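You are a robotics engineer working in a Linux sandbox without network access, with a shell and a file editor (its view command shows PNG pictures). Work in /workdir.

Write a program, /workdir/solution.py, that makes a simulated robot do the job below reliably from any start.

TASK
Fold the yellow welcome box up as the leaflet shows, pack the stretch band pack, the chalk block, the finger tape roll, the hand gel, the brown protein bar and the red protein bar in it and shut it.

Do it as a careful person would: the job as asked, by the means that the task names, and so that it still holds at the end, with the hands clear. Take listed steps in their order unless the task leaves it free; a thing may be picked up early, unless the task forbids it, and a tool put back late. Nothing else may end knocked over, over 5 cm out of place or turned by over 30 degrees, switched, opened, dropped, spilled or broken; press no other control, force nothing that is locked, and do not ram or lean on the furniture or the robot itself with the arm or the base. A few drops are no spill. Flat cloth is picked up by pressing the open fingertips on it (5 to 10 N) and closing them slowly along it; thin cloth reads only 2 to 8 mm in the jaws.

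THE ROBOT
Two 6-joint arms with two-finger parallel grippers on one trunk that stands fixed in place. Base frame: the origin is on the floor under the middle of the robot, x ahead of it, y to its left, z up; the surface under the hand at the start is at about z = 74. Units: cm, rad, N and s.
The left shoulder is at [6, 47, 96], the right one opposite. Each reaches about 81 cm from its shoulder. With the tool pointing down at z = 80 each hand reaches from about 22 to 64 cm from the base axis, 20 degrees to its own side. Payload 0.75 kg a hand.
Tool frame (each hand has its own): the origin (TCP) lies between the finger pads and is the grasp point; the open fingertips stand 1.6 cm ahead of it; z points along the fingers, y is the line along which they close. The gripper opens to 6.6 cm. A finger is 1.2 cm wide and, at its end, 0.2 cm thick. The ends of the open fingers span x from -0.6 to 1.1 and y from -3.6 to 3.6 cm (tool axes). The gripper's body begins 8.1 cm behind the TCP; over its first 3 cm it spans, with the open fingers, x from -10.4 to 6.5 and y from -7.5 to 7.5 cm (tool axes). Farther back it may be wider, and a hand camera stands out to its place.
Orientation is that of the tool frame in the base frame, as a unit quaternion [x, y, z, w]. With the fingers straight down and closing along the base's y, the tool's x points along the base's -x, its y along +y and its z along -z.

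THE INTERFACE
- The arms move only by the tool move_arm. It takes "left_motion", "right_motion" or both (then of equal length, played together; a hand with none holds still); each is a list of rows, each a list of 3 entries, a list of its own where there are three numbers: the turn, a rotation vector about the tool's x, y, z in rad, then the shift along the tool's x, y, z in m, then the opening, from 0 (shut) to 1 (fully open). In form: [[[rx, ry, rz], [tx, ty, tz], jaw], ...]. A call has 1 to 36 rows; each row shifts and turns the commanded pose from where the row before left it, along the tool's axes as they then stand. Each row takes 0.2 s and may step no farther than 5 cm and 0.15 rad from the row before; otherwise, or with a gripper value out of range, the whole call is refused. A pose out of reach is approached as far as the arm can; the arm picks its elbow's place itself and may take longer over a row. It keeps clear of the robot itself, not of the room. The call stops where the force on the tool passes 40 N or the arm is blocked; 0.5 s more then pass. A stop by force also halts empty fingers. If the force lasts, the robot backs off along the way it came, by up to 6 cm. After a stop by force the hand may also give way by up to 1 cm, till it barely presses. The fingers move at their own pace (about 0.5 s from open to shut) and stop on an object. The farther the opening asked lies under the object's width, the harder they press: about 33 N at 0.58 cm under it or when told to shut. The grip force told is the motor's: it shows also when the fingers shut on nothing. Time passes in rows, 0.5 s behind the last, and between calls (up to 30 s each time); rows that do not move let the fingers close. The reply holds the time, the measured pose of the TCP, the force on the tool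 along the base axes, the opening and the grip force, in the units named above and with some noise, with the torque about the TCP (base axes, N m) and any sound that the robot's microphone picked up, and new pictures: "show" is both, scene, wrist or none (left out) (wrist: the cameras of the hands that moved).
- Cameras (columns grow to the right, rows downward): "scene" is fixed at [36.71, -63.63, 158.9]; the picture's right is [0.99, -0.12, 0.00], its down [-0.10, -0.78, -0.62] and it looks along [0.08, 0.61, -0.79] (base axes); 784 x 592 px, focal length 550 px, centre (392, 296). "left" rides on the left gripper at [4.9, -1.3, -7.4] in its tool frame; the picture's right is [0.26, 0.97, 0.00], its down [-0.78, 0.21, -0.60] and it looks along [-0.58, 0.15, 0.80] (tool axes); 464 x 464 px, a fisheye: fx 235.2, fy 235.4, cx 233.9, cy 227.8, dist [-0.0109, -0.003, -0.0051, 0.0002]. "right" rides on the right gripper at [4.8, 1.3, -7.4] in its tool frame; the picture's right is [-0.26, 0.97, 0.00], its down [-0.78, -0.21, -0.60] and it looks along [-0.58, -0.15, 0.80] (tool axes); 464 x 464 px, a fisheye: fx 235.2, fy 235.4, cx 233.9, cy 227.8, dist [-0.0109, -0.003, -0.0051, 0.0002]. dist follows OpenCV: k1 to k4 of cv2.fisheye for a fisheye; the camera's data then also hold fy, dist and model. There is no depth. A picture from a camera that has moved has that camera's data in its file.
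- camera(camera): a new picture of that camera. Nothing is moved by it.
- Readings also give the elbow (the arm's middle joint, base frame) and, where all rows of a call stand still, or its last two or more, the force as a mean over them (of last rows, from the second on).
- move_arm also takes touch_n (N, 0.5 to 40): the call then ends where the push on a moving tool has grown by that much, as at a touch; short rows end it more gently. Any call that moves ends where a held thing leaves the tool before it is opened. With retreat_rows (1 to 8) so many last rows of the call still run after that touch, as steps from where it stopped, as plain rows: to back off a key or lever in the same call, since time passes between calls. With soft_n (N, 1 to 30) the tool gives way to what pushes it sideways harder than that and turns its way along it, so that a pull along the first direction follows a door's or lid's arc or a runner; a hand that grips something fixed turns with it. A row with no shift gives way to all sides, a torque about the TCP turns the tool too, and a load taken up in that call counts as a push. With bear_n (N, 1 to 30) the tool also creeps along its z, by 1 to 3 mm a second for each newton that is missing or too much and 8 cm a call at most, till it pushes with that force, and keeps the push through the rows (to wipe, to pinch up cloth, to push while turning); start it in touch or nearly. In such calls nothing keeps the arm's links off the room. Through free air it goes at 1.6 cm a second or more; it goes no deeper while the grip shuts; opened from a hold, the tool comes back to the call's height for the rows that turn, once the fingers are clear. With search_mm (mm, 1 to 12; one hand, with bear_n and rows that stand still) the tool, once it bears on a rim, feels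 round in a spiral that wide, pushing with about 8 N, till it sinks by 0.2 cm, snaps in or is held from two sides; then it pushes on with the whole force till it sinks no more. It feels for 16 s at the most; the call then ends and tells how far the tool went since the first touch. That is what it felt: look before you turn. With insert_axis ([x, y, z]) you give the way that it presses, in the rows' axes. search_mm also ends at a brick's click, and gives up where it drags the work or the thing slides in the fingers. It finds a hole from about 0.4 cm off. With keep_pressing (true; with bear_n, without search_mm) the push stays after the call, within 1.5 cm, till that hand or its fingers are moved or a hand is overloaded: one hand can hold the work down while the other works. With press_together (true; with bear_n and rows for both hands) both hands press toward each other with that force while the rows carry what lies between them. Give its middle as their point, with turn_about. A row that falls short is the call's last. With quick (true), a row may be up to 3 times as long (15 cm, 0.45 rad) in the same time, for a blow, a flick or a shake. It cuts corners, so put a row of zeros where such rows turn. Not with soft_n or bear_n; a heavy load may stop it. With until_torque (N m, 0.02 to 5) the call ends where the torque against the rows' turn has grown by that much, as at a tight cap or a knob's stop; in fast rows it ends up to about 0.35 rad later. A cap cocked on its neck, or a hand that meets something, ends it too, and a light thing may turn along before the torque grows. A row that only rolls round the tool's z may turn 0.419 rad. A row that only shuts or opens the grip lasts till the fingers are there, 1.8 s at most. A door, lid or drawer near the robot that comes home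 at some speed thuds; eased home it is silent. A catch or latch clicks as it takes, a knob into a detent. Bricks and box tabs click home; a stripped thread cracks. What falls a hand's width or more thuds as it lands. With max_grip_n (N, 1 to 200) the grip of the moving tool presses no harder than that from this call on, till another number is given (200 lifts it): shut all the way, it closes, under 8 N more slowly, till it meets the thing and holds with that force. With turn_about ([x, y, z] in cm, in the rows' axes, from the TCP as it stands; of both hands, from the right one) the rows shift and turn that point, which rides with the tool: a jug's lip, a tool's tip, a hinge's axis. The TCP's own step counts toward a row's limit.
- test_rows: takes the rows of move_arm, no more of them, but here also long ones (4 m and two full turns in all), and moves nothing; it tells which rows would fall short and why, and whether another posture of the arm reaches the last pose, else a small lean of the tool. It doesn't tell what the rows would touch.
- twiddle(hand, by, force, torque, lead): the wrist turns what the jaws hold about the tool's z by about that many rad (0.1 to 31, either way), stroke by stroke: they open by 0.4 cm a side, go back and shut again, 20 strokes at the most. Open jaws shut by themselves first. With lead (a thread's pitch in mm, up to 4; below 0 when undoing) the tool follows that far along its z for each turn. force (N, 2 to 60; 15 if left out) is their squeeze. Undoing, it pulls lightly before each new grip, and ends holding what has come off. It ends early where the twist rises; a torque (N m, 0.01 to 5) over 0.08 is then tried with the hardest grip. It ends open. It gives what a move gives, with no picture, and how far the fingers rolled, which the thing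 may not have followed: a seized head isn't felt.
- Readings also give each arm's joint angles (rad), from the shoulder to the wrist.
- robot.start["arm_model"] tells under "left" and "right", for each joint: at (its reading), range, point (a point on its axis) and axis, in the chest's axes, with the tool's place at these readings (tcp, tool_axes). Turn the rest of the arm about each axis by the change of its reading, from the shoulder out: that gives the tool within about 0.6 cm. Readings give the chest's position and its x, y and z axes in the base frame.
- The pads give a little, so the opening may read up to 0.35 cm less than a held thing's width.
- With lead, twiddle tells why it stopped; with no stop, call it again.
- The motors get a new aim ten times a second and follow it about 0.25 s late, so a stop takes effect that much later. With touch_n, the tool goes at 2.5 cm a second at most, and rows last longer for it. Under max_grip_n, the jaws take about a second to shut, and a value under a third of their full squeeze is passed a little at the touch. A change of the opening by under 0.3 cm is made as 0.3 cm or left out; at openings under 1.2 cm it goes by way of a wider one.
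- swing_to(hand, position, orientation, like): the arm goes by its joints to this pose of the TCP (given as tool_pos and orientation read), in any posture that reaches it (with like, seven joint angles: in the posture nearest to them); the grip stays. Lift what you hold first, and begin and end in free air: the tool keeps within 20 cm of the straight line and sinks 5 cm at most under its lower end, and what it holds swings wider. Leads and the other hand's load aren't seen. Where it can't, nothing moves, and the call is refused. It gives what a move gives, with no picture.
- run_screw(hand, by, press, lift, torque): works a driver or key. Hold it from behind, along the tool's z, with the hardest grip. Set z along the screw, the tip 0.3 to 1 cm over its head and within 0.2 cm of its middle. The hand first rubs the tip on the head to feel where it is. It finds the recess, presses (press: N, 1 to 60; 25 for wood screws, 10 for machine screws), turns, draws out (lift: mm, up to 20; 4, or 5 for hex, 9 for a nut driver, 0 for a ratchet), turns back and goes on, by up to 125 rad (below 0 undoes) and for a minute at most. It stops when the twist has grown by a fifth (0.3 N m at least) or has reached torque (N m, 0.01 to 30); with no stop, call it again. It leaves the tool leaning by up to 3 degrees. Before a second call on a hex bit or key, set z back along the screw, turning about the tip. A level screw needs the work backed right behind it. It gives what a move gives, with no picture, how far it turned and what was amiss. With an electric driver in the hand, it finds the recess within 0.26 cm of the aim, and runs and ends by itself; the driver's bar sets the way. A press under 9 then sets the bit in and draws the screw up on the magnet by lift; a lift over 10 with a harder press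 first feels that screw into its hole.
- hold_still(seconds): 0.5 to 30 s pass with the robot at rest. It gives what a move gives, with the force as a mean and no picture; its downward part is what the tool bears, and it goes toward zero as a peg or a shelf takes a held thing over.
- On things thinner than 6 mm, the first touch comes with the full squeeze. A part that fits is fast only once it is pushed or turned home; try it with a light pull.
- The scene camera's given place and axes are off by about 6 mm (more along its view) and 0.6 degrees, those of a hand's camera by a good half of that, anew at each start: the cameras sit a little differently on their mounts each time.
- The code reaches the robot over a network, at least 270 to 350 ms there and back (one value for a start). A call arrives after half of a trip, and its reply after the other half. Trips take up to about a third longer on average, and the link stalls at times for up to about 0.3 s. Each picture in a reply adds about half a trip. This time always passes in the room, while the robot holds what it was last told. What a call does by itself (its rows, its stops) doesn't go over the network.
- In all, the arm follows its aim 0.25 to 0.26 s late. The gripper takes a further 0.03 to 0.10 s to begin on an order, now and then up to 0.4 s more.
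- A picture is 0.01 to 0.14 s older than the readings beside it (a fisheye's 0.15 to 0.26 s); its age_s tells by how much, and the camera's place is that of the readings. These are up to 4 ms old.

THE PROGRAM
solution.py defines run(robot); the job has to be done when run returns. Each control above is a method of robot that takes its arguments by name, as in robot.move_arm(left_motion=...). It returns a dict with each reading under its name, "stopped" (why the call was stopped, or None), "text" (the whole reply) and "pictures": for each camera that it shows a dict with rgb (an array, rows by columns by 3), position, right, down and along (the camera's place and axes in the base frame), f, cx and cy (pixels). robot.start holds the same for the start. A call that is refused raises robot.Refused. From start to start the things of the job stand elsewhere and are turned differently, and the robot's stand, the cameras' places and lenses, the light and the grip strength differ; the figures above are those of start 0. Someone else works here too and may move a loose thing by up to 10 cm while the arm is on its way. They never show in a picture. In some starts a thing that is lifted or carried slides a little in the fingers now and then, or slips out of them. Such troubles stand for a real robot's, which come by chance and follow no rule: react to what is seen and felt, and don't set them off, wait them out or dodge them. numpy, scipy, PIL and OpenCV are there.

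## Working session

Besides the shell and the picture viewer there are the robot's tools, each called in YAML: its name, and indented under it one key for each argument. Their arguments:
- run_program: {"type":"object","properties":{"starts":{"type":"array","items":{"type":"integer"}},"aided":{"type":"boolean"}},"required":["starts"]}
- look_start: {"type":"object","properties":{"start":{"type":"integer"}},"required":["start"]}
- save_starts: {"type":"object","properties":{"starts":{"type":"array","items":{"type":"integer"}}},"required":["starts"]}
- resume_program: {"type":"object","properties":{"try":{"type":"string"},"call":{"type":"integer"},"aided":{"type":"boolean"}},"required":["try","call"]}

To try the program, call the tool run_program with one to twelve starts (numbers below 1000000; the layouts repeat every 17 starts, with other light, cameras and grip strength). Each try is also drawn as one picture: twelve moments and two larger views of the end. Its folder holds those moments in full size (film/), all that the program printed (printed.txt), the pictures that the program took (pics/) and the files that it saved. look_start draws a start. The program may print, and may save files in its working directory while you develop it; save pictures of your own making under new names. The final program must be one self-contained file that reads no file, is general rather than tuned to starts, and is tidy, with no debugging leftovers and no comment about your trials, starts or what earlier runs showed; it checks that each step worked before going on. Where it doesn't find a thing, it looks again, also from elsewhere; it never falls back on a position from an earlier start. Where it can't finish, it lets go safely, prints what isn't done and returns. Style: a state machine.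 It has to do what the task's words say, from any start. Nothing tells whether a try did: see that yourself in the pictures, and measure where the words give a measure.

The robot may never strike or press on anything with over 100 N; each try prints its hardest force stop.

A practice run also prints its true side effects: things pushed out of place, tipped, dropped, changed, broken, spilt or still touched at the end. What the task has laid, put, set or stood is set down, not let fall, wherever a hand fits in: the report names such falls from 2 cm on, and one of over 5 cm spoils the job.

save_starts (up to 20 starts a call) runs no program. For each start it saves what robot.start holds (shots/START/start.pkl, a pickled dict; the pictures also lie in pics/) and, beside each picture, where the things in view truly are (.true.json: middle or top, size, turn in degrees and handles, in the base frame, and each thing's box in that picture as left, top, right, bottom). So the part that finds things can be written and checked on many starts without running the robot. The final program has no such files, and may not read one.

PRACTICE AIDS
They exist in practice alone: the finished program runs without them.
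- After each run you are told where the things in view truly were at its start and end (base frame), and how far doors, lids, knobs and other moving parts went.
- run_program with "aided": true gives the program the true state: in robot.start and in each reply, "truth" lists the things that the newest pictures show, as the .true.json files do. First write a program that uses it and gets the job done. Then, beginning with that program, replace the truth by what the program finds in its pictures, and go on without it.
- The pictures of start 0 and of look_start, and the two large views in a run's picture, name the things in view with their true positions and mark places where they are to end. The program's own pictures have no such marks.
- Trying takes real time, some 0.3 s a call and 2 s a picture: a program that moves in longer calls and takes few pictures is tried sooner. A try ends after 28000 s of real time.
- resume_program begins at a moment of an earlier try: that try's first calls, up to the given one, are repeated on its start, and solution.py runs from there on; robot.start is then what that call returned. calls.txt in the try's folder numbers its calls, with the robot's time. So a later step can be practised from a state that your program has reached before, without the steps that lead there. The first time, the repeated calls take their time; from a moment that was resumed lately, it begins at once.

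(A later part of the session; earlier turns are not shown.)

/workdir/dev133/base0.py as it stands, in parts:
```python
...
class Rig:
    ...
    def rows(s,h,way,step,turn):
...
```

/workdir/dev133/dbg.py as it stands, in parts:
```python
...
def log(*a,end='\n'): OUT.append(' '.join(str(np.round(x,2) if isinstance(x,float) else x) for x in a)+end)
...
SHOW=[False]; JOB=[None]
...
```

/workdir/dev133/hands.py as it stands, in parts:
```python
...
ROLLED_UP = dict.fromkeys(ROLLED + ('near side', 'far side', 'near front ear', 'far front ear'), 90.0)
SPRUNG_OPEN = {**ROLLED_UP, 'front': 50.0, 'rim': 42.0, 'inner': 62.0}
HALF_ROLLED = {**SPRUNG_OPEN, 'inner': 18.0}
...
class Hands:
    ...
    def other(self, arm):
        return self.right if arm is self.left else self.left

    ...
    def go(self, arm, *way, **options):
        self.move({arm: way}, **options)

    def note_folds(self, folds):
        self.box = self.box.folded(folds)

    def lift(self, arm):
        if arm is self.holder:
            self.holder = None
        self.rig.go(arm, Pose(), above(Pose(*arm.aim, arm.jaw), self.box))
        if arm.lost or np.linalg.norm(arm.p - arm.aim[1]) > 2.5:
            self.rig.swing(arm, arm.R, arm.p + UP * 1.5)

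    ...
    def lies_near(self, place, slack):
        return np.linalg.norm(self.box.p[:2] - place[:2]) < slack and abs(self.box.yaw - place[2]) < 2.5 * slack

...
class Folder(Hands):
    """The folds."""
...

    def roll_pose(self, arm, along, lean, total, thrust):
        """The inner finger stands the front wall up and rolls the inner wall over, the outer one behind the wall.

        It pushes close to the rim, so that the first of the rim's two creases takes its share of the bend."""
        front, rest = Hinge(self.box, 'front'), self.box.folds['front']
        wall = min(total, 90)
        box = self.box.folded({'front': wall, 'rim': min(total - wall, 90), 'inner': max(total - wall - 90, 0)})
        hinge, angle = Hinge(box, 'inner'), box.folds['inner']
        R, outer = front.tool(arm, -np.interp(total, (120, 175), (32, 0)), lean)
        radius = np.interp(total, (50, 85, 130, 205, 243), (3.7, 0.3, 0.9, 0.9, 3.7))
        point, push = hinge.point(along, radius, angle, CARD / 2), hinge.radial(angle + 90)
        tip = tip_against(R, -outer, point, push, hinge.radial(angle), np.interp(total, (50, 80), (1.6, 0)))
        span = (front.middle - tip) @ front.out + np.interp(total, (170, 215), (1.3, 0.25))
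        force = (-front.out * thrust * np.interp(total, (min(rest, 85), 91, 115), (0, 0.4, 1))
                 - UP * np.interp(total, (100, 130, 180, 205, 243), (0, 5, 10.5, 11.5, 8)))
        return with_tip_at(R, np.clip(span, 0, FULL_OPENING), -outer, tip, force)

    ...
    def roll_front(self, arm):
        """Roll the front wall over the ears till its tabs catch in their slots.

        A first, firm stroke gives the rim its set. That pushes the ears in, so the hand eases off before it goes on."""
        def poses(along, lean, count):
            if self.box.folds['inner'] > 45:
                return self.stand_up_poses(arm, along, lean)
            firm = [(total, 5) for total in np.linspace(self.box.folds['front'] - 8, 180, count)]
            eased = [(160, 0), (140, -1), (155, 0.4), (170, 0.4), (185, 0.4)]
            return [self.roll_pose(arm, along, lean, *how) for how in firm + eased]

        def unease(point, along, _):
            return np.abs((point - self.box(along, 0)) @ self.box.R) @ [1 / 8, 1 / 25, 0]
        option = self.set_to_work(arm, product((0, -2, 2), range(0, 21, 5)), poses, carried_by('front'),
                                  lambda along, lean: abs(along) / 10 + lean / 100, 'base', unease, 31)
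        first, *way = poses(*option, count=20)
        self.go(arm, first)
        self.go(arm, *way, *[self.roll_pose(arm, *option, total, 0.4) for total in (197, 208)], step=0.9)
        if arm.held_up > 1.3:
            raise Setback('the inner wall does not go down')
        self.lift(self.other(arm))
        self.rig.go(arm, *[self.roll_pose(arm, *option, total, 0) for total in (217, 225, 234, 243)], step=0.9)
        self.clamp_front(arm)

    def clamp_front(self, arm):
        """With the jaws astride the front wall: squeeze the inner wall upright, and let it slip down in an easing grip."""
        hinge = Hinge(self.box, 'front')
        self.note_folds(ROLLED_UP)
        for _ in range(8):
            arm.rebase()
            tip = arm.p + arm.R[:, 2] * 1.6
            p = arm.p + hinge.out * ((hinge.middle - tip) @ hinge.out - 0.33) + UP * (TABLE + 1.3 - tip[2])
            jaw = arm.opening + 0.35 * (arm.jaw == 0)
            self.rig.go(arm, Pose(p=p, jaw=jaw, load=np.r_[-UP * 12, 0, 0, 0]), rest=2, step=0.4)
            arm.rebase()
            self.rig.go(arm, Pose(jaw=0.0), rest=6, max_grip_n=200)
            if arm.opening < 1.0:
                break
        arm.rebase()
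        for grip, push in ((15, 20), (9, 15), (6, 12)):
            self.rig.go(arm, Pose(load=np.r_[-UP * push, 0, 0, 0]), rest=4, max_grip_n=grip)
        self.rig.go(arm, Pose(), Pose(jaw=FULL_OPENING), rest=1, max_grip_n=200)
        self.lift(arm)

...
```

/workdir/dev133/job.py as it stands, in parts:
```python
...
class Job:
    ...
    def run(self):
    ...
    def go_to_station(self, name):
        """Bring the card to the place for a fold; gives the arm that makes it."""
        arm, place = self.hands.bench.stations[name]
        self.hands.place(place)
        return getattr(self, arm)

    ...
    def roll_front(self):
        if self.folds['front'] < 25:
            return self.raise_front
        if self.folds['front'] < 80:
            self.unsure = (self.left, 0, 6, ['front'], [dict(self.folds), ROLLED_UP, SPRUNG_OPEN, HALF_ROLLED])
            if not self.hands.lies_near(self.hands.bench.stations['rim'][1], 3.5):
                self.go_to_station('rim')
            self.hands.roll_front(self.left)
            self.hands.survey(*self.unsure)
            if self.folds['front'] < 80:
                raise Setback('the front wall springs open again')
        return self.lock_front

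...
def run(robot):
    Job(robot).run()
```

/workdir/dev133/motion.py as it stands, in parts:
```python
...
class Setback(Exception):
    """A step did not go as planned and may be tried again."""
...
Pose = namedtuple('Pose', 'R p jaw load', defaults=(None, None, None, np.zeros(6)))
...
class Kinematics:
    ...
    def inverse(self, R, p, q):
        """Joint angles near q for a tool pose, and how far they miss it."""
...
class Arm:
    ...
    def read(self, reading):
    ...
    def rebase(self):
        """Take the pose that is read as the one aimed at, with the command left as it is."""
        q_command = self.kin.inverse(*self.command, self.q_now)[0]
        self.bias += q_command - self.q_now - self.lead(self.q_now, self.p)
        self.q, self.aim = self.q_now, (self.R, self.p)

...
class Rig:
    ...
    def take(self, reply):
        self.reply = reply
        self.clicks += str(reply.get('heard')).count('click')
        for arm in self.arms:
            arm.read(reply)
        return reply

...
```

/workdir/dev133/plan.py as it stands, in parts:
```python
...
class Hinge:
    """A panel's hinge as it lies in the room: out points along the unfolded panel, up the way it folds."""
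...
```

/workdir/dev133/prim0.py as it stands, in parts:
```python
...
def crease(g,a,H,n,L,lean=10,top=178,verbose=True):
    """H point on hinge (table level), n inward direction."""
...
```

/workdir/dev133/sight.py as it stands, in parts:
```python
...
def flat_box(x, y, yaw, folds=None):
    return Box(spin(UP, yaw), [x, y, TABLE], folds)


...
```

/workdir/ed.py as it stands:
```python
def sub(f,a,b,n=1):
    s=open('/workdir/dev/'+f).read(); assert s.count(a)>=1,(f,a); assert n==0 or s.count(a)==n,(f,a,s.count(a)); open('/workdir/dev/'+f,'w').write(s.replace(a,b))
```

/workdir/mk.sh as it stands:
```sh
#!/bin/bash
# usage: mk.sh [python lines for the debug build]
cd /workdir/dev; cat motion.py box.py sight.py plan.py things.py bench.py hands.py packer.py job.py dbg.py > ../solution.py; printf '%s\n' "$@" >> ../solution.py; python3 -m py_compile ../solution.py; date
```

```bash
cd /workdir && rm -rf dev134 && python3 - <<'EOF'
exec(open('ed.py').read())
sub('hands.py','''    def roll_pose(self, arm, along, lean, total, thrust):''','''    def roll_pose(self, arm, along, lean, total, thrust, least_radius=0.0):''')
sub('hands.py','''        radius = np.interp(total, (50, 85, 130, 205, 243), (3.7, 0.3, 0.9, 0.9, 3.7))
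''','''        radius = max(np.interp(total, (50, 85, 130, 205, 243), (3.7, 0.3, 0.9, 0.9, 3.7)), least_radius)
''')
sub('hands.py','''        self.go(arm, *way, *[self.roll_pose(arm, *option, total, 0.4) for total in (197, 208)], step=0.9)
        if arm.held_up > 1.3:
            raise Setback('the inner wall does not go down')
        self.lift(self.other(arm))
        self.rig.go(arm, *[self.roll_pose(arm, *option, total, 0) for total in (217, 225, 234, 243)], step=0.9)
        self.clamp_front(arm)
''','''        self.go(arm, *way, *[self.roll_pose(arm, *option, total, 0.4) for total in (197, 208)], step=0.9)
        self.roll_down(arm, option)

    def roll_down(self, arm, option):
        """Take the inner wall from level to upright. A finger that has come to rest on the rim is first set farther in."""
        radius = 2.2 * (arm.held_up > 0.65)
        if radius:
            self.go(arm, *[self.roll_pose(arm, *option, total, 0.4, radius) for total in (150, 170, 190, 208)], step=0.9)
        if arm.held_up > 1.3:
            raise Setback('the inner wall does not go down')
        self.lift(self.other(arm))
        self.rig.go(arm, *[self.roll_pose(arm, *option, total, 0, radius) for total in (217, 225, 234, 243)], step=0.9)
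        self.clamp_front(arm)
''')
sub('hands.py','''            if arm.opening < 1.0:
                break
        arm.rebase()
''','''            if arm.opening < 1.0:
                break
        if arm.opening < 0.45:
            raise Setback('the jaws miss the front wall')
        self.note_folds(ROLLED_UP)
        arm.rebase()
''')
sub('hands.py','''        hinge = Hinge(self.box, 'front')
        self.note_folds(ROLLED_UP)
''','''        hinge = Hinge(self.box, 'front')
''')
sub('job.py','''            self.unsure = (self.left, 0, 6, ['front'], [dict(self.folds), ROLLED_UP, SPRUNG_OPEN, HALF_ROLLED])
            if not self.hands.lies_near(self.hands.bench.stations['rim'][1], 3.5):
                self.go_to_station('rim')
            self.hands.roll_front(self.left)
''','''            shapes = [dict(self.folds), SPRUNG_OPEN, HALF_ROLLED]
            self.unsure = (self.left, 0, 6, ['front'], shapes)
            if not self.hands.lies_near(self.hands.bench.stations['rim'][1], 3.5):
                self.go_to_station('rim')
            self.hands.roll_front(self.left)
            shapes.append(ROLLED_UP)
''')
EOF
cat > s390.py <<'EOF'
RESUME=('134_start227','roll_front'); STOP_AT='crease_lid_flaps'; SHOW_IN=('roll_front','lock_front')
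def SCRIPT(job):
    h=job.hands; arm=h.left; h.rig.take(job.robot.start); h.box=flat_box(36.8,-3.18,2.5,h.box.folds); option=(0,0); BASE[0]=390
    p=h.roll_pose(arm,*option,170,0.4); arm.q=arm.kin.inverse(p.R,p.p,arm.q_now)[0]; arm.aim=arm.command=(p.R,p.p); arm.jaw=p.jaw; arm.load=p.load; arm.bias=np.zeros(6); arm.lost=False
    arm.rows([h.roll_pose(arm,*option,t,0.4) for t in (185,197,208)],0.9,0.12)
    r=h.right; r.command,r.lost,r.load,r.jaw=r.told,True,np.zeros(6),0.0; r.rebase(); h.holder=r
    SHOW[0]=True; log('F right',r.force,r.p); h.rig.go(arm,Pose(load=arm.load))
    orig=Folder.roll_front
    def once(s,arm):
        Folder.roll_front=orig; s.roll_down(arm,option)
    Folder.roll_front=once
    job.run()
EOF
./mk.sh "$(cat s390.py)"; sed -n '/MARK roll_front/,$p' runs/119_start6/dbg.txt | cut -c1-200 | grep -A7 'choose set_to' | head -20
```

```text
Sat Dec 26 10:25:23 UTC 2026
#345   choose set_to_work [-2, 20, 25, 22, 60, 15] [2.11 1.57] 1.8s
#349 set_to_work r d [0.2  0.42 0.31] F [-1. -0. 23.] op 0.00 
#350 set_to_work r d [0.21 0.42 0.3 ] F [ 3.  1. 29.] op 0.00 
#351   V [ 36.14 -12.94] -35.8 q 0.96 {} T 36.3 -13.5 -34/0 fbe=89 fs=88 inner=6 nbe=90 nfe=89 ns=89 rim=7
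#352 roll_front l d [-0.15 -0.   -0.19] F [-6.  6.  2.] op 0.00 
#354 roll_front l d [0.78 0.91 1.09] F [-10.  22.  26.] op 2.06 
#356 roll_front l d [ 1.43 -0.38  3.84] F [-4. 10. 33.] op 2.74 
!! #357 STOP stopped in row 7 (left hand): the force on the tool passed its limit at 40 N (the readings are from after the stop); the commanded
```

resume_program:
  try: "133_start227"
  call: 390
  aided: true

```text
start 227: the program ran to its end; ended at 1226 s after 102 calls; force stops 9, the hardest at 53 N; side effects: none; picture: runs/136_start227/film.png
truly, at the start (base frame, cm): yellow welcome box middle [27.8, -27.5, 74.1], turned 130.0 degrees; stretch band pack middle [58.0, 0.4, 75.0], turned -52.0 degrees; yellow welcome box inside top [27.7, -27.6, 74.3], turned 130.0 degrees; chalk block middle [53.7, -7.7, 75.1], turned -145.0 degrees; finger tape roll middle [64.0, -9.6, 75.2], turned -128.0 degrees; hand gel middle [52.1, -18.4, 75.0], turned -43.0 degrees; brown protein bar middle [38.8, -1.3, 74.9], turned -34.0 degrees; red protein bar middle [45.5, 1.5, 74.9], turned -38.0 degrees; box leaflet middle [59.5, -46.1, 87.3], turned -146.0 degrees; yellow welcome box left side middle [36.4, -37.7, 74.1], turned to 0.0 degrees (shut 90.0, open 0.0); yellow welcome box left front ear middle [45.0, -30.5, 74.1], turned to -0.0 degrees (shut 90.0, open 0.0); yellow welcome box right front ear middle [27.8, -10.0, 74.1], turned to -0.0 degrees (shut 90.0, open 0.0); yellow welcome box left back ear middle [27.8, -45.0, 74.1], turned to 0.0 degrees (shut 90.0, open 0.0); yellow welcome box front wall middle [36.5, -20.1, 74.1], turned to -0.0 degrees (shut 90.0, open 0.0); yellow welcome box wall top middle [38.9, -18.1, 74.1], turned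 to -0.0 degrees (shut 90.0, open 0.0); yellow welcome box inner wall middle [41.2, -16.2, 74.1], turned to -0.0 degrees (shut 90.0, open 0.0)
truly, at the end (base frame, cm): yellow welcome box middle [38.1, -6.0, 74.1], turned -177.0 degrees; yellow welcome box inside top [38.1, -6.1, 74.3], turned -177.0 degrees; chalk block middle [39.5, -74.3, 75.1], turned 136.0 degrees; finger tape roll middle [34.2, -69.5, 75.2], turned 159.0 degrees; hand gel middle [29.3, -64.7, 75.0], turned -44.0 degrees; red protein bar middle [52.4, 18.4, 74.9], turned 6.0 degrees; yellow welcome box lid flap middle [40.1, -38.7, 74.2], turned to 0.4 degrees (shut 90.0, open 0.0); yellow welcome box right lid wing middle [27.1, -29.3, 74.2], turned to 0.5 degrees (shut 90.0, open 0.0); yellow welcome box lid middle [39.4, -28.2, 74.1], turned to -0.0 degrees (shut 90.0, open 0.0); yellow welcome box inner wall middle [37.5, 4.6, 81.5], turned to 9.2 degrees (shut 90.0, open 0.0); yellow welcome box wall top middle [37.4, 6.0, 78.8], turned to 55.9 degrees (shut 90.0, open 0.0); yellow welcome box front wall middle [37.5, 4.4, 76.3], turned to 51.9 degrees (shut 90.0, open 0.0); yellow welcome box right back ear middle [30.9, -14.8, 76.9], turned to 88.4 degrees (shut 90.0, open 0.0); yellow welcome box left lid wing middle [51.8, -27.8, 74.2], turned to 1.0 degrees (shut 90.0, open 0.0); yellow welcome box back wall middle [38.8, -17.4, 74.1], turned to 0.0 degrees (shut 90.0, open 0.0); yellow welcome box right front ear middle [29.9, 2.0, 76.9], turned to 87.7 degrees (shut 90.0, open 0.0)
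truly, parts that move: yellow welcome box left side turns from 90 (shut) to 0 (open) degrees: 0 at the start, 0 to 154.2 on the way, 90.1 at the end; yellow welcome box left front ear turns from 90 (shut) to 0 (open) degrees: -0 at the start, -56.1 to 151 on the way, 87.7 at the end; yellow welcome box right front ear turns from 90 (shut) to 0 (open) degrees: -0 at the start, -56.3 to 150.7 on the way, 87.7 at the end; yellow welcome box left back ear turns from 90 (shut) to 0 (open) degrees: 0 at the start, -56 to 148.9 on the way, 87.5 at the end; yellow welcome box front wall turns from 90 (shut) to 0 (open) degrees: -0 at the start, -0.1 to 90.8 on the way, 51.9 at the end; yellow welcome box wall top turns from 90 (shut) to 0 (open) degrees: -0 at the start, -0.2 to 95.6 on the way, 55.9 at the end; yellow welcome box inner wall turns from 90 (shut) to 0 (open) degrees: -0 at the start, -0 to 24.1 on the way, 9.2 at the end; yellow welcome box right side turns from 90 (shut) to 0 (open) degrees: 0 at the start, 0 to 154.2 on the way, 90.1 at the end
#396 STOP stopped in row 3 (left hand): the force on the tool passed its limit at 47 N (the readings are from after the stop); the commanded
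#397 roll_front: the jaws miss the front wall
#413 STOP stopped in row 4 (left hand): the force on the tool passed its limit at 40 N (the readings are from after the stop); the commanded
#414 STOP stopped in row 13 (left hand): the force on the tool passed its limit at 50 N (the readings are from after the stop); the commande
#415 roll_front: the jaws miss the front wall
#440 STOP stopped in row 4 (left hand): the force on the tool passed its limit at 40 N (the readings are from after the stop); the commanded
#441 STOP stopped in row 13 (left hand): the force on the tool passed its limit at 53 N (the readings are from after the stop); the commande
#442 roll_front: the jaws miss the front wall
#457 STOP stopped in row 4 (left hand): the force on the tool passed its limit at 46 N (the readings are from after the stop); the commanded
#458 STOP stopped in row 13 (left hand): the force on the tool passed its limit at 46 N (the readings are from after the stop); the commande
#459 roll_front: the jaws miss the front wall
#484 STOP stopped in row 4 (left hand): the force on the tool passed its limit at 40 N (the readings are from after the stop); the commanded
#485 STOP stopped in row 13 (left hand): the force on the tool passed its limit at 50 N (the readings are from after the stop); the commande
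#486 roll_front: the jaws miss the front wall
#490 Not done: the box is not folded up; the stretch band pack is not packed; the chalk block is not packed; the finger tape roll is not packed; the hand gel is not packed; the brown protein bar is not packed; the red protein bar is not packed; the lid is not shut
```

```bash
cd /workdir && cut -c1-220 runs/136_start227/dbg.txt | head -80
```

```text
F right [ 1.4  1.  26.9] [37.22 -9.88 76.06]
#391 SCRIPT l d [0.43 0.52 0.78] F [-5.  9. 20.] op 2.05 T 36.9 -3.2 4/0 fbe=88 ffe=93 front=91 inner=11 nbe=89 nfe=94 rim=70
== MARK roll_front #391 t=954
#392 roll_down l d [0.45 1.15 1.16] F [-12.  22.  27.] op 2.78 T 36.9 -3.3 4/0 fbe=88 ffe=99 front=91 inner=11 nbe=89 nfe=97 rim=80
#395 roll_down l d [ 0.78 -0.24  3.34] F [-5.  8. 38.] op 2.69 T 37.1 -4.5 2/0 fbe=88 fs=89 front=91 inner=11 nbe=89 nfe=98 ns=89 rim=86
!! #396 STOP stopped in row 3 (left hand): the force on the tool passed its limit at 47 N (the readings are from after the stop); the commanded
#396 clamp_front l d [0. 0. 0.] F [1. 2. 5.] op 2.88 T 37.2 -4.8 2/0 fbe=88 fs=90 front=91 inner=11 nbe=89 nfe=96 ns=90 rim=79
#397 clamp_front l d [ 0.03 -0.17  0.25] F [ 3. -4.  5.] op 0.00 T 37.2 -4.8 2/0 fbe=88 ffe=90 fs=90 front=78 inner=11 nbe=89 nfe=90 ns=90 rim=72
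!! #397 roll_front: the jaws miss the front wall
#404   V [37.3  -5.64] 1.1 q 0.33 0.39 0.72 0.69 0.87 0.86 {'front': 52, 'inner': 18} T 37.2 -5.5 2/0 fbe=88 ffe=90 fs=90 front=52 inner=9 nbe=89 nfe=90 ns=90 rim=48
== MARK roll_front2 #404 t=980
#404   choose set_to_work [0, 10, 22, 16, 0, 15] [3.9 1.7] 2.0s
#407 set_to_work r d [-0.07  0.14  0.19] F [-1. -1. 24.] op 0.00 T 37.2 -5.5 2/0 fbe=88 fs=90 front=52 inner=9 nbe=89 nfe=90 ns=90 rim=48
#408 set_to_work r d [-0.07  0.15  0.18] F [ 2.  2. 30.] op 0.00 T 37.2 -5.5 2/0 fbe=88 fs=90 front=52 inner=9 nbe=89 nfe=90 ns=90 rim=48
#409   V [36.95 -5.91] 1.2 q 0.98 {} T 37.2 -5.5 2/0 fbe=88 fs=90 front=52 inner=9 nbe=89 nfe=90 ns=90 rim=48
#410 roll_front l d [ 0.1   0.1  -0.21] F [-2.  4.  3.] op 0.00 T 37.2 -5.5 2/0 fbe=88 ffe=90 fs=90 front=52 inner=9 nbe=89 nfe=90 ns=90 rim=48
#411 roll_front l d [-0.19  0.53  0.55] F [-9. 16. 22.] op 2.05 T 37.2 -5.5 2/0 fbe=88 ffe=91 front=72 inner=19 nbe=89 nfe=91 rim=89
!! #413 STOP stopped in row 4 (left hand): the force on the tool passed its limit at 40 N (the readings are from after the stop); the commanded
#413 roll_down l d [0. 0. 0.] F [ 1. -3.  3.] op 2.94 T 37.9 -6.8 1/0 ffe=93 fs=90 front=72 inner=13 nbe=89 nfe=93 ns=90 rim=93
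!! #414 STOP stopped in row 13 (left hand): the force on the tool passed its limit at 50 N (the readings are from after the stop); the commande
#414 clamp_front l d [0. 0. 0.] F [-2.  2.  4.] op 2.94 T 37.9 -6.8 1/0 ffe=89 fs=90 front=71 inner=11 nbe=89 nfe=89 ns=90 rim=95
#415 clamp_front l d [ 0.01 -0.09  0.1 ] F [-1.  1.  2.] op 0.00 T 38.0 -7.2 1/0 fbe=88 ffe=89 fs=90 front=63 inner=15 nbe=89 nfe=89 ns=90 rim=92
!! #415 roll_front: the jaws miss the front wall
#422   V [38.   -7.88] 1.1 q 0.89 0.88 0.84 0.78 0.89 0.89 {'front': 53, 'inner': 18} T 37.8 -7.8 2/0 fbe=88 ffe=89 fs=90 front=52 inner=9 nbe=89 nfe=89 ns=90 rim=55
== MARK roll_front3 #422 t=1033
#422   choose drag [35, -30] [1.82] 0.1s
#422   choose drag [10, -30] [3.74] 0.0s
#425   V [37.98 -8.33] 1.6 q 0.99 {} T 37.8 -7.8 2/0 fbe=88 inner=9 nbe=89 nfe=89 ns=90 rim=55
#426 drag l d [-0.39  0.08 -0.18] F [-5.  9.  3.] op 0.00 r d [-0.2  -0.07  0.09] F [-3. -3.  2.] op 0.00 T 37.8 -7.8 2/0 fbe=88 ffe=89 fs=90 front=52 nbe=89 nfe=89 ns=90
#427 drag l d [-0.3  -0.15  0.25] F [-2.  4. 13.] op 0.00 r d [-0.12  0.03  0.17] F [-3. -2. 17.] op 0.00 T 37.8 -7.8 2/0 fbe=88 ffe=89 fs=90 front=52 inner=9 nbe=89 ns=90
#428 drag l d [-0.1   0.53  0.05] F [ 2. -9.  6.] op 0.00 r d [0.05 0.1  0.17] F [-3. -9. 12.] op 0.00 T 37.2 -2.7 4/0 fbe=88 ffe=89 fs=90 fw=1 front=48 nbe=88 nfe=89 ns=90
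#429 drag l d [ 0.12 -0.12  0.19] F [ 4. -8. -2.] op 0.00 r d [-0.08  0.1  -0.11] F [-0. -0. -3.] op 0.00 T 37.1 -2.5 4/0 fbe=88 fw=1 inner=9 nbe=88 nfe=89 ns=90
#431   V [37.3  -2.89] 3.8 q 0.98 {} T 37.1 -2.5 4/0 fbe=88 inner=9 nbe=88 nfe=89 ns=90 rim=54
#431   choose set_to_work [0, 5, 18, 22, 0, 15] [4.  1.6] 2.2s
#434 set_to_work r d [0.13 0.18 0.21] F [ 1.  2. 23.] op 0.00 T 37.1 -2.5 4/0 fbe=88 ffe=89 fs=90 front=48 inner=9 nbe=88 nfe=89 ns=90 rim=54
#435 set_to_work r d [0.13 0.19 0.18] F [ 3.  2. 30.] op 0.00 T 37.1 -2.5 4/0 fbe=88 ffe=89 fs=90 front=48 inner=9 nbe=88 nfe=89 ns=90 rim=54
#436   V [36.94 -2.37] 3.3 q 0.92 {} T 37.1 -2.5 4/0 fbe=88 ffe=89 fs=90 front=48 inner=9 nbe=88 nfe=89 ns=90 rim=54
#437 roll_front l d [0.12 0.15 0.1 ] F [-4.  2.  3.] op 0.00 T 37.1 -2.5 4/0 fbe=88 ffe=89 fs=90 front=48 inner=9 nbe=88 nfe=89 ns=90 rim=54
#438 roll_front l d [-0.29  0.56  0.54] F [-11.  17.  23.] op 1.98 T 37.1 -2.5 4/0 fbe=88 ffe=101 front=59 inner=15 nbe=88 nfe=102 ns=90 rim=96
!! #440 STOP stopped in row 4 (left hand): the force on the tool passed its limit at 40 N (the readings are from after the stop); the commanded
#440 roll_down l d [0. 0. 0.] F [ 0. -1.  4.] op 2.88 T 38.1 -4.5 4/0 ffe=116 fs=90 front=62 inner=17 nbe=88 nfe=116 ns=90 rim=94
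!! #441 STOP stopped in row 13 (left hand): the force on the tool passed its limit at 53 N (the readings are from after the stop); the commande
#441 clamp_front l d [0. 0. 0.] F [-0.  2.  2.] op 2.88 T 38.5 -5.0 4/0 ffe=100 fs=90 front=64 inner=18 nbe=88 nfe=100 ns=90 rim=92
#442 clamp_front l d [0.03 0.03 0.16] F [-2.  4.  2.] op 0.00 T 38.5 -5.0 4/0 fbe=88 ffe=90 fs=90 front=48 inner=16 nbe=88 nfe=90 ns=90 rim=95
!! #442 roll_front: the jaws miss the front wall
#448   V [38.52 -5.43] 2.9 q 0.85 0.85 0.87 0.77 0.85 0.85 {'front': 54, 'inner': 18} T 38.5 -5.3 4/0 ffe=90 fs=90 front=52 inner=9 nbe=88 nfe=90 ns=90 rim=56
== MARK roll_front4 #448 t=1103
#448   choose set_to_work [0, 10, 22, 16, 0, 15] [3.9  1.81] 2.1s
#451 set_to_work r d [0.32 0.06 0.23] F [ 3.  2. 23.] op 0.00 T 38.5 -5.3 4/0 fbe=88 fs=90 front=52 inner=9 nbe=88 nfe=90 ns=90 rim=55
#452 set_to_work r d [0.31 0.05 0.22] F [ 5.  3. 31.] op 0.00 T 38.5 -5.3 4/0 fbe=88 fs=90 front=52 inner=9 nbe=88 nfe=90 ns=90 rim=55
#453   V [38.14 -5.54] 3.1 q 0.98 {} T 38.4 -5.3 4/0 fbe=88 fs=90 front=52 inner=9 nbe=88 nfe=90 ns=90 rim=55
#454 roll_front l d [-0.06  0.09  0.25] F [-2.  4.  2.] op 0.00 T 38.4 -5.3 4/0 fbe=88 ffe=90 fs=90 front=52 inner=9 nbe=88 nfe=90 ns=90 rim=55
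#455 roll_front l d [-0.16  0.59  0.62] F [-10.  18.  24.] op 1.98 T 38.4 -5.3 4/0 fbe=88 ffe=113 front=58 inner=16 nbe=88 nfe=113 rim=96
!! #457 STOP stopped in row 4 (left hand): the force on the tool passed its limit at 46 N (the readings are from after the stop); the commanded
#457 roll_down l d [0. 0. 0.] F [-0.  1.  4.] op 2.78 T 39.4 -7.3 3/0 ffe=121 fs=90 front=61 inner=19 nbe=88 nfe=121 ns=90 rim=93
!! #458 STOP stopped in row 13 (left hand): the force on the tool passed its limit at 46 N (the readings are from after the stop); the commande
#458 clamp_front l d [0. 0. 0.] F [-0.  1.  2.] op 2.85 T 39.5 -7.5 3/0 ffe=109 fs=90 front=63 inner=19 nbe=88 nfe=109 ns=90 rim=92
#459 clamp_front l d [-0.01 -0.14  0.21] F [-0.  0.  2.] op 0.00 T 39.5 -6.6 3/0 fbe=88 ffe=90 fs=90 front=59 inner=17 nbe=88 nfe=90 ns=90 rim=93
!! #459 roll_front: the jaws miss the front wall
#466   V [39.4  -7.15] 2.9 q 0.88 0.94 0.82 0.77 0.88 0.88 {'front': 56, 'inner': 18} T 39.3 -7.2 4/0 fbe=88 ffe=90 fs=90 front=52 inner=9 nbe=88 nfe=90 ns=90 rim=56
== MARK roll_front5 #466 t=1154
#466   choose drag [35, -30] [1.51] 0.1s
#466   choose drag [10, -30] [3.74] 0.0s
#469   V [39.42 -7.81] 3.5 q 0.99 {} T 39.3 -7.2 4/0 fbe=88 front=52 inner=9 nbe=88 nfe=90 ns=90 rim=56
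#470 drag l d [-0.28  0.12 -0.24] F [-5. 10.  3.] op 0.00 r d [-0.18  0.18  0.01] F [-6. -3.  2.] op 0.00 T 39.3 -7.2 4/0 fbe=88 ffe=90 fs=90 fw=1 front=52 nbe=88 nfe=90 ns=90
#471 drag l d [-0.2  -0.09  0.24] F [-1.  3. 12.] op 0.00 r d [-0.02  0.23  0.2 ] F [-4. -3. 15.] op 0.00 T 39.3 -7.3 4/0 fbe=88 ffe=90 fs=90 fw=1 front=52 inner=9 nbe=88 ns=90
#472 drag l d [-0.32  0.33  0.09] F [ 5. -8.  8.] op 0.00 r d [-0.02  0.01  0.12] F [-0. -7. 11.] op 0.00 T 37.0 -3.4 4/0 fbe=88 ffe=90 fs=90 fw=1 front=48 nbe=88 nfe=89 ns=90
#473 drag l d [0.   0.05 0.23] F [ 4. -6. -2.] op 0.00 r d [-0.13  0.12 -0.09] F [ 0. -0. -3.] op 0.00 T 36.8 -3.2 4/0 fbe=88 inner=9 nbe=88 nfe=89 ns=90 rim=56
#475   V [37.03 -3.61] 3.5 q 0.99 {} T 36.8 -3.2 4/0 fbe=88 fs=90 inner=9 nbe=88 nfe=89 ns=90
#475   choose set_to_work [0, 5, 19, 22, 0, 15] [4.   1.61] 1.9s
#478 set_to_work r d [0.01 0.09 0.21] F [ 1.  0. 24.] op 0.00 T 36.8 -3.1 4/0 fbe=88 fs=90 front=48 inner=9 nbe=88 nfe=89 ns=90 rim=56
#479 set_to_work r d [0.01 0.08 0.2 ] F [ 2.  1. 29.] op 0.00 T 36.8 -3.1 4/0 fbe=88 fs=90 front=48 inner=9 nbe=88 nfe=89 ns=90 rim=56
#480   V [36.71 -3.01] 2.8 q 0.87 {} T 36.8 -3.1 4/0 fbe=88 fs=90 front=48 inner=9 nbe=88 nfe=89 ns=90 rim=56
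#481 roll_front l d [ 0.21 -0.08  0.08] F [-3.  3.  2.] op 0.00 T 36.8 -3.1 4/0 fbe=88 ffe=90 fs=90 front=48 inner=9 nbe=88 nfe=89 ns=90 rim=56
#482 roll_front l d [-0.16  0.6   0.49] F [-10.  17.  24.] op 1.95 T 36.8 -3.1 4/0 fbe=88 ffe=110 front=62 inner=15 nbe=88 nfe=110 rim=95
!! #484 STOP stopped in row 4 (left hand): the force on the tool passed its limit at 40 N (the readings are from after the stop); the commanded
#484 roll_down l d [0. 0. 0.] F [ 2. -0.  4.] op 2.91 T 37.9 -5.3 4/0 ffe=106 fs=90 front=63 inner=16 nbe=88 nfe=106 ns=90 rim=94
!! #485 STOP stopped in row 13 (left hand): the force on the tool passed its limit at 50 N (the readings are from after the stop); the commande
#485 clamp_front l d [0. 0. 0.] F [-0.  2.  2.] op 2.91 T 38.1 -5.7 3/0 ffe=96 fs=90 front=63 inner=17 nbe=88 nfe=96 ns=90 rim=92
#486 clamp_front l d [ 0.02 -0.    0.05] F [0. 0. 2.] op 0.00 T 38.1 -5.7 3/0 fbe=88 ffe=88 fs=90 front=47 inner=16 nbe=88 nfe=88 ns=90 rim=95
```

```bash
cd /workdir && cp dev133/hands.py dev/hands.py && python3 - <<'EOF'
exec(open('ed.py').read())
sub('hands.py','''        It pushes close to the rim, so that the first of the rim's two creases takes its share of the bend."""
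        front, rest = Hinge(self.box, 'front'), self.box.folds['front']
        wall = min(total, 90)
''','''        It pushes close to the rim, so that the first of the rim's two creases takes its share of the bend.
        Once the rim is bent it keeps farther off, for there the fingertip would catch in the open crease."""
        front, rest, bend = Hinge(self.box, 'front'), self.box.folds['front'], self.rim_bend()
        wall = min(total - bend, 90)
''')
sub('hands.py','''        radius = np.interp(total, (50, 85, 130, 205, 243), (3.7, 0.3, 0.9, 0.9, 3.7))
''','''        radius = max(np.interp(total, (50, 85, 130, 205, 243), (3.7, 0.3, 0.9, 0.9, 3.7)), 2.2 * (bend > 0))
''')
sub('hands.py','''    def roll_pose(self, arm''','''    def rim_bend(self):
        """The angle between the front wall and the inner wall that an unfinished roll has left."""
        folds = self.box.folds
        return folds['rim'] + folds['inner'] if folds['rim'] > 25 else 0.0

    def roll_pose(self, arm''')
sub('hands.py','''            firm = [(total, 5) for total in np.linspace(self.box.folds['front'] - 8, 180, count)]
''','''            totals = np.linspace(self.box.folds['front'] + self.rim_bend() - 8, 180, count)
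            if self.rim_bend():
                return [self.roll_pose(arm, along, lean, total, 1.5) for total in totals]
            firm = [(total, 5) for total in totals]
''')
sub('hands.py','''        if arm.held_up > 1.3:
            raise Setback('the inner wall does not go down')
''','''        if arm.held_up > 0.6:
            raise Setback('the inner wall does not go down')
''')
sub('hands.py','''            if arm.opening < 1.0:
                break
        arm.rebase()
''','''            if arm.opening < 1.0:
                break
        if arm.opening < 0.45:
            raise Setback('the jaws miss the front wall')
        self.note_folds(ROLLED_UP)
        arm.rebase()
''')
sub('hands.py','''        hinge = Hinge(self.box, 'front')
        self.note_folds(ROLLED_UP)
''','''        hinge = Hinge(self.box, 'front')
''')
EOF
python3 - <<'EOF'
s=open('/workdir/s390.py').read()
s=s.replace("Folder.roll_front=orig; s.roll_down(arm,option)","Folder.roll_front=orig; log('held',arm.held_up); raise Setback('the inner wall does not go down')")
open('/workdir/s390.py','w').write(s)
EOF
./mk.sh "$(cat s390.py)"
```

```text
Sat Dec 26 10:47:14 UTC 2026
```

resume_program:
  try: "133_start227"
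  call: 390
  aided: true

```text
start 227: the program ran to its end; ended at 1045 s after 36 calls; force stops 0; side effects: none; picture: runs/137_start227/film.png
truly, at the start (base frame, cm): yellow welcome box middle [27.8, -27.5, 74.1], turned 130.0 degrees; stretch band pack middle [58.0, 0.4, 75.0], turned -52.0 degrees; yellow welcome box inside top [27.7, -27.6, 74.3], turned 130.0 degrees; chalk block middle [53.7, -7.7, 75.1], turned -145.0 degrees; finger tape roll middle [64.0, -9.6, 75.2], turned -128.0 degrees; hand gel middle [52.1, -18.4, 75.0], turned -43.0 degrees; brown protein bar middle [38.8, -1.3, 74.9], turned -34.0 degrees; red protein bar middle [45.5, 1.5, 74.9], turned -38.0 degrees; box leaflet middle [59.5, -46.1, 87.3], turned -146.0 degrees; yellow welcome box left side middle [36.4, -37.7, 74.1], turned to 0.0 degrees (shut 90.0, open 0.0); yellow welcome box left front ear middle [45.0, -30.5, 74.1], turned to -0.0 degrees (shut 90.0, open 0.0); yellow welcome box right front ear middle [27.8, -10.0, 74.1], turned to -0.0 degrees (shut 90.0, open 0.0); yellow welcome box left back ear middle [27.8, -45.0, 74.1], turned to 0.0 degrees (shut 90.0, open 0.0); yellow welcome box front wall middle [36.5, -20.1, 74.1], turned to -0.0 degrees (shut 90.0, open 0.0); yellow welcome box wall top middle [38.9, -18.1, 74.1], turned to -0.0 degrees (shut 90.0, open 0.0); yellow welcome box inner wall middle [41.2, -16.2, 74.1], turned to -0.0 degrees (shut 90.0, open 0.0)
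truly, at the end (base frame, cm): yellow welcome box middle [36.3, -3.8, 74.2], turned -176.0 degrees; yellow welcome box inside top [36.3, -3.9, 74.3], turned -176.0 degrees; chalk block middle [39.5, -74.3, 75.1], turned 136.0 degrees; finger tape roll middle [34.2, -69.5, 75.2], turned 159.0 degrees; hand gel middle [29.3, -64.7, 75.0], turned -44.0 degrees; brown protein bar middle [58.4, 24.0, 74.9], turned 5.0 degrees; red protein bar middle [52.4, 18.4, 74.9], turned 6.0 degrees; yellow welcome box wall top middle [35.7, 4.6, 79.7], turned to 85.3 degrees (shut 90.0, open 0.0); yellow welcome box inner wall middle [35.7, 4.2, 77.0], turned to 93.9 degrees (shut 90.0, open 0.0); yellow welcome box front wall middle [35.7, 4.9, 76.9], turned to 89.5 degrees (shut 90.0, open 0.0); yellow welcome box right front ear middle [28.0, 4.0, 76.9], turned to 89.6 degrees (shut 90.0, open 0.0); yellow welcome box left side middle [46.9, -3.0, 76.9], turned to 90.2 degrees (shut 90.0, open 0.0); yellow welcome box right side middle [25.7, -4.5, 76.9], turned to 90.3 degrees (shut 90.0, open 0.0); yellow welcome box left back ear middle [44.6, -11.7, 76.9], turned to 87.4 degrees (shut 90.0, open 0.0); yellow welcome box right back ear middle [29.2, -12.7, 76.9], turned to 88.2 degrees (shut 90.0, open 0.0); yellow welcome box lid flap middle [38.6, -36.5, 74.2], turned to 0.5 degrees (shut 90.0, open 0.0)
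truly, parts that move: yellow welcome box left side turns from 90 (shut) to 0 (open) degrees: 0 at the start, 0 to 90.2 on the way, 90.2 at the end; yellow welcome box left front ear turns from 90 (shut) to 0 (open) degrees: -0 at the start, -0 to 90 on the way, 89.6 at the end; yellow welcome box right front ear turns from 90 (shut) to 0 (open) degrees: -0 at the start, -0 to 94.1 on the way, 89.6 at the end; yellow welcome box left back ear turns from 90 (shut) to 0 (open) degrees: 0 at the start, 0 to 87.8 on the way, 87.4 at the end; yellow welcome box front wall turns from 90 (shut) to 0 (open) degrees: -0 at the start, -0 to 90.6 on the way, 89.5 at the end; yellow welcome box wall top turns from 90 (shut) to 0 (open) degrees: -0 at the start, -0 to 98.6 on the way, 85.3 at the end; yellow welcome box inner wall turns from 90 (shut) to 0 (open) degrees: -0 at the start, -0 to 109.5 on the way, 93.9 at the end; yellow welcome box back wall turns from 90 (shut) to 0 (open) degrees: 0.1 at the start, 0 to 0.7 on the way, 0.1 at the end
#391 roll_front: the inner wall does not go down
```

```bash
cd /workdir && cut -c1-220 runs/137_start227/dbg.txt | grep -v ' drag ' | head -60
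```

```text
F right [ 1.4  1.  26.9] [37.22 -9.88 76.06]
#391 SCRIPT l d [0.43 0.52 0.78] F [-5.  9. 20.] op 2.05 T 36.9 -3.2 4/0 fbe=88 fs=88 front=91 inner=11 nbe=89 nfe=94 ns=87 rim=70
== MARK roll_front #391 t=954
held 0.78
!! #391 roll_front: the inner wall does not go down
#397   V [36.42 -4.75] 3.0 q 0.73 0.68 0.86 0.83 0.71 0.91 {'front': 42, 'inner': 18} T 36.1 -4.5 4/0 fbe=88 ffe=90 fs=88 front=50 inner=9 nbe=89 nfe=90 ns=87 rim=37
== MARK roll_front2 #397 t=967
#397   choose set_to_work [0, 0, 28, 16, 90, 15] [3.47 1.87] 1.7s
#400 set_to_work r d [-0.04  0.24  0.28] F [ 2.  2. 25.] op 0.00 T 36.2 -4.5 4/0 fbe=88 ffe=90 fs=88 front=50 inner=9 nbe=89 nfe=90 ns=87 rim=37
#401 set_to_work r d [-0.04  0.24  0.26] F [ 1.  2. 30.] op 0.00 T 36.2 -4.5 4/0 fbe=88 ffe=90 fs=88 front=50 inner=9 nbe=89 nfe=90 ns=87 rim=37
#402   V [36.11 -4.5 ] 3.2 q 0.98 {} T 36.2 -4.5 4/0 fbe=88 ffe=90 fs=88 front=50 inner=9 nbe=89 nfe=90 ns=87 rim=37
#403 roll_front l d [-0.05  0.1   0.28] F [-4.  4.  1.] op 0.00 T 36.2 -4.5 4/0 fbe=88 ffe=90 fs=88 front=50 inner=9 nbe=89 nfe=90 ns=87 rim=37
#404 roll_front l d [0.09 0.18 0.04] F [-2.  4. 13.] op 3.17 T 36.1 -4.5 4/0 fbe=88 ffe=90 fs=90 front=90 inner=24 nbe=89 nfe=90 rim=98
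#406 roll_front l d [-0.16  0.31 -0.32] F [ 3. -1.  8.] op 2.88 T 36.0 -3.6 4/0 fbe=88 fs=90 front=90 inner=54 nbe=88 ns=90 rim=98
#407 clamp_front l d [-0.3   0.22 -0.52] F [-1. -1.  8.] op 2.91 T 35.9 -3.0 4/0 fbe=88 fs=90 front=90 inner=60 nbe=88 ns=90 rim=98
#408 clamp_front l d [0.29 0.08 0.04] F [-0. -0.  0.] op 2.11 T 36.1 -3.3 4/0 fbe=88 fs=90 front=89 inner=84 nbe=88 ns=90 rim=82
#409 clamp_front l d [-0.06  0.59 -0.69] F [-2.  4.  3.] op 2.37 T 36.1 -2.9 4/0 fbe=88 fs=90 front=89 inner=80 nbe=88 ns=90 rim=84
#410 clamp_front l d [ 0.2  -0.4   0.41] F [-1.  1. -2.] op 0.83 T 36.4 -4.0 4/1 fbe=87 fs=90 front=90 inner=110 nbe=88 ns=90 rim=71
#411 clamp_front l d [-0.16  0.2  -0.39] F [0. 0. 9.] op 0.86 T 36.2 -3.8 4/0 fbe=87 fs=90 front=90 inner=106 nbe=88 ns=90 rim=74
#412 clamp_front l d [-0.19  0.24 -0.42] F [-1.  3.  5.] op 0.90 T 36.2 -3.7 4/0 fbe=87 fs=90 front=90 inner=104 nbe=88 ns=90 rim=77
#413 clamp_front l d [-0.24  0.27 -0.43] F [-3.  6.  3.] op 0.90 T 36.2 -3.7 4/0 fbe=87 fs=90 front=90 inner=103 nbe=88 ns=90 rim=77
#414 clamp_front l d [ 0.08 -0.11  0.03] F [-1.  2. -2.] op 6.59 T 36.3 -3.8 4/0 fbe=87 fs=90 front=90 inner=102 nbe=88 ns=90 rim=78
#418   V [36.57 -4.04] 3.2 q 0.81 0.81 0.85 0.89 0.84 0.83 0.99 0.99 {'front': 88, 'inner': 90} T 36.3 -3.8 4/0 fbe=87 fs=90 front=90 inner=102 nbe=88 nfe=90 ns=90 rim=78
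== MARK lock_front #418 t=1028
#420   V [36.52 -3.9 ] 3.0 q 0.9 {} T 36.3 -3.8 4/0 fbe=87 fs=90 front=90 inner=102 nbe=88 nfe=90 ns=90 rim=78
#421 press_rim l d [0.09 0.15 0.11] F [ 0. -1.  2.] op 0.00 T 36.3 -3.8 4/0 fbe=87 fs=90 front=90 inner=102 nbe=88 nfe=90 ns=90 rim=78
#424 heard: click, click
#424 press_rim l d [-0.01  0.05  0.02] F [ 1. -1. 25.] op 0.00 T 36.3 -3.8 4/0 fbe=87 fs=90 front=90 inner=94 nbe=88 nfe=90 ns=90 rim=85
#425 press_rim l d [ 0.01 -0.01 -0.22] F [ 0.  0. -4.] op 0.00 T 36.3 -3.8 4/0 fbe=87 fs=90 front=90 inner=94 nbe=88 nfe=90 ns=90 rim=85
== MARK crease_lid_flaps #426 t=1044
```

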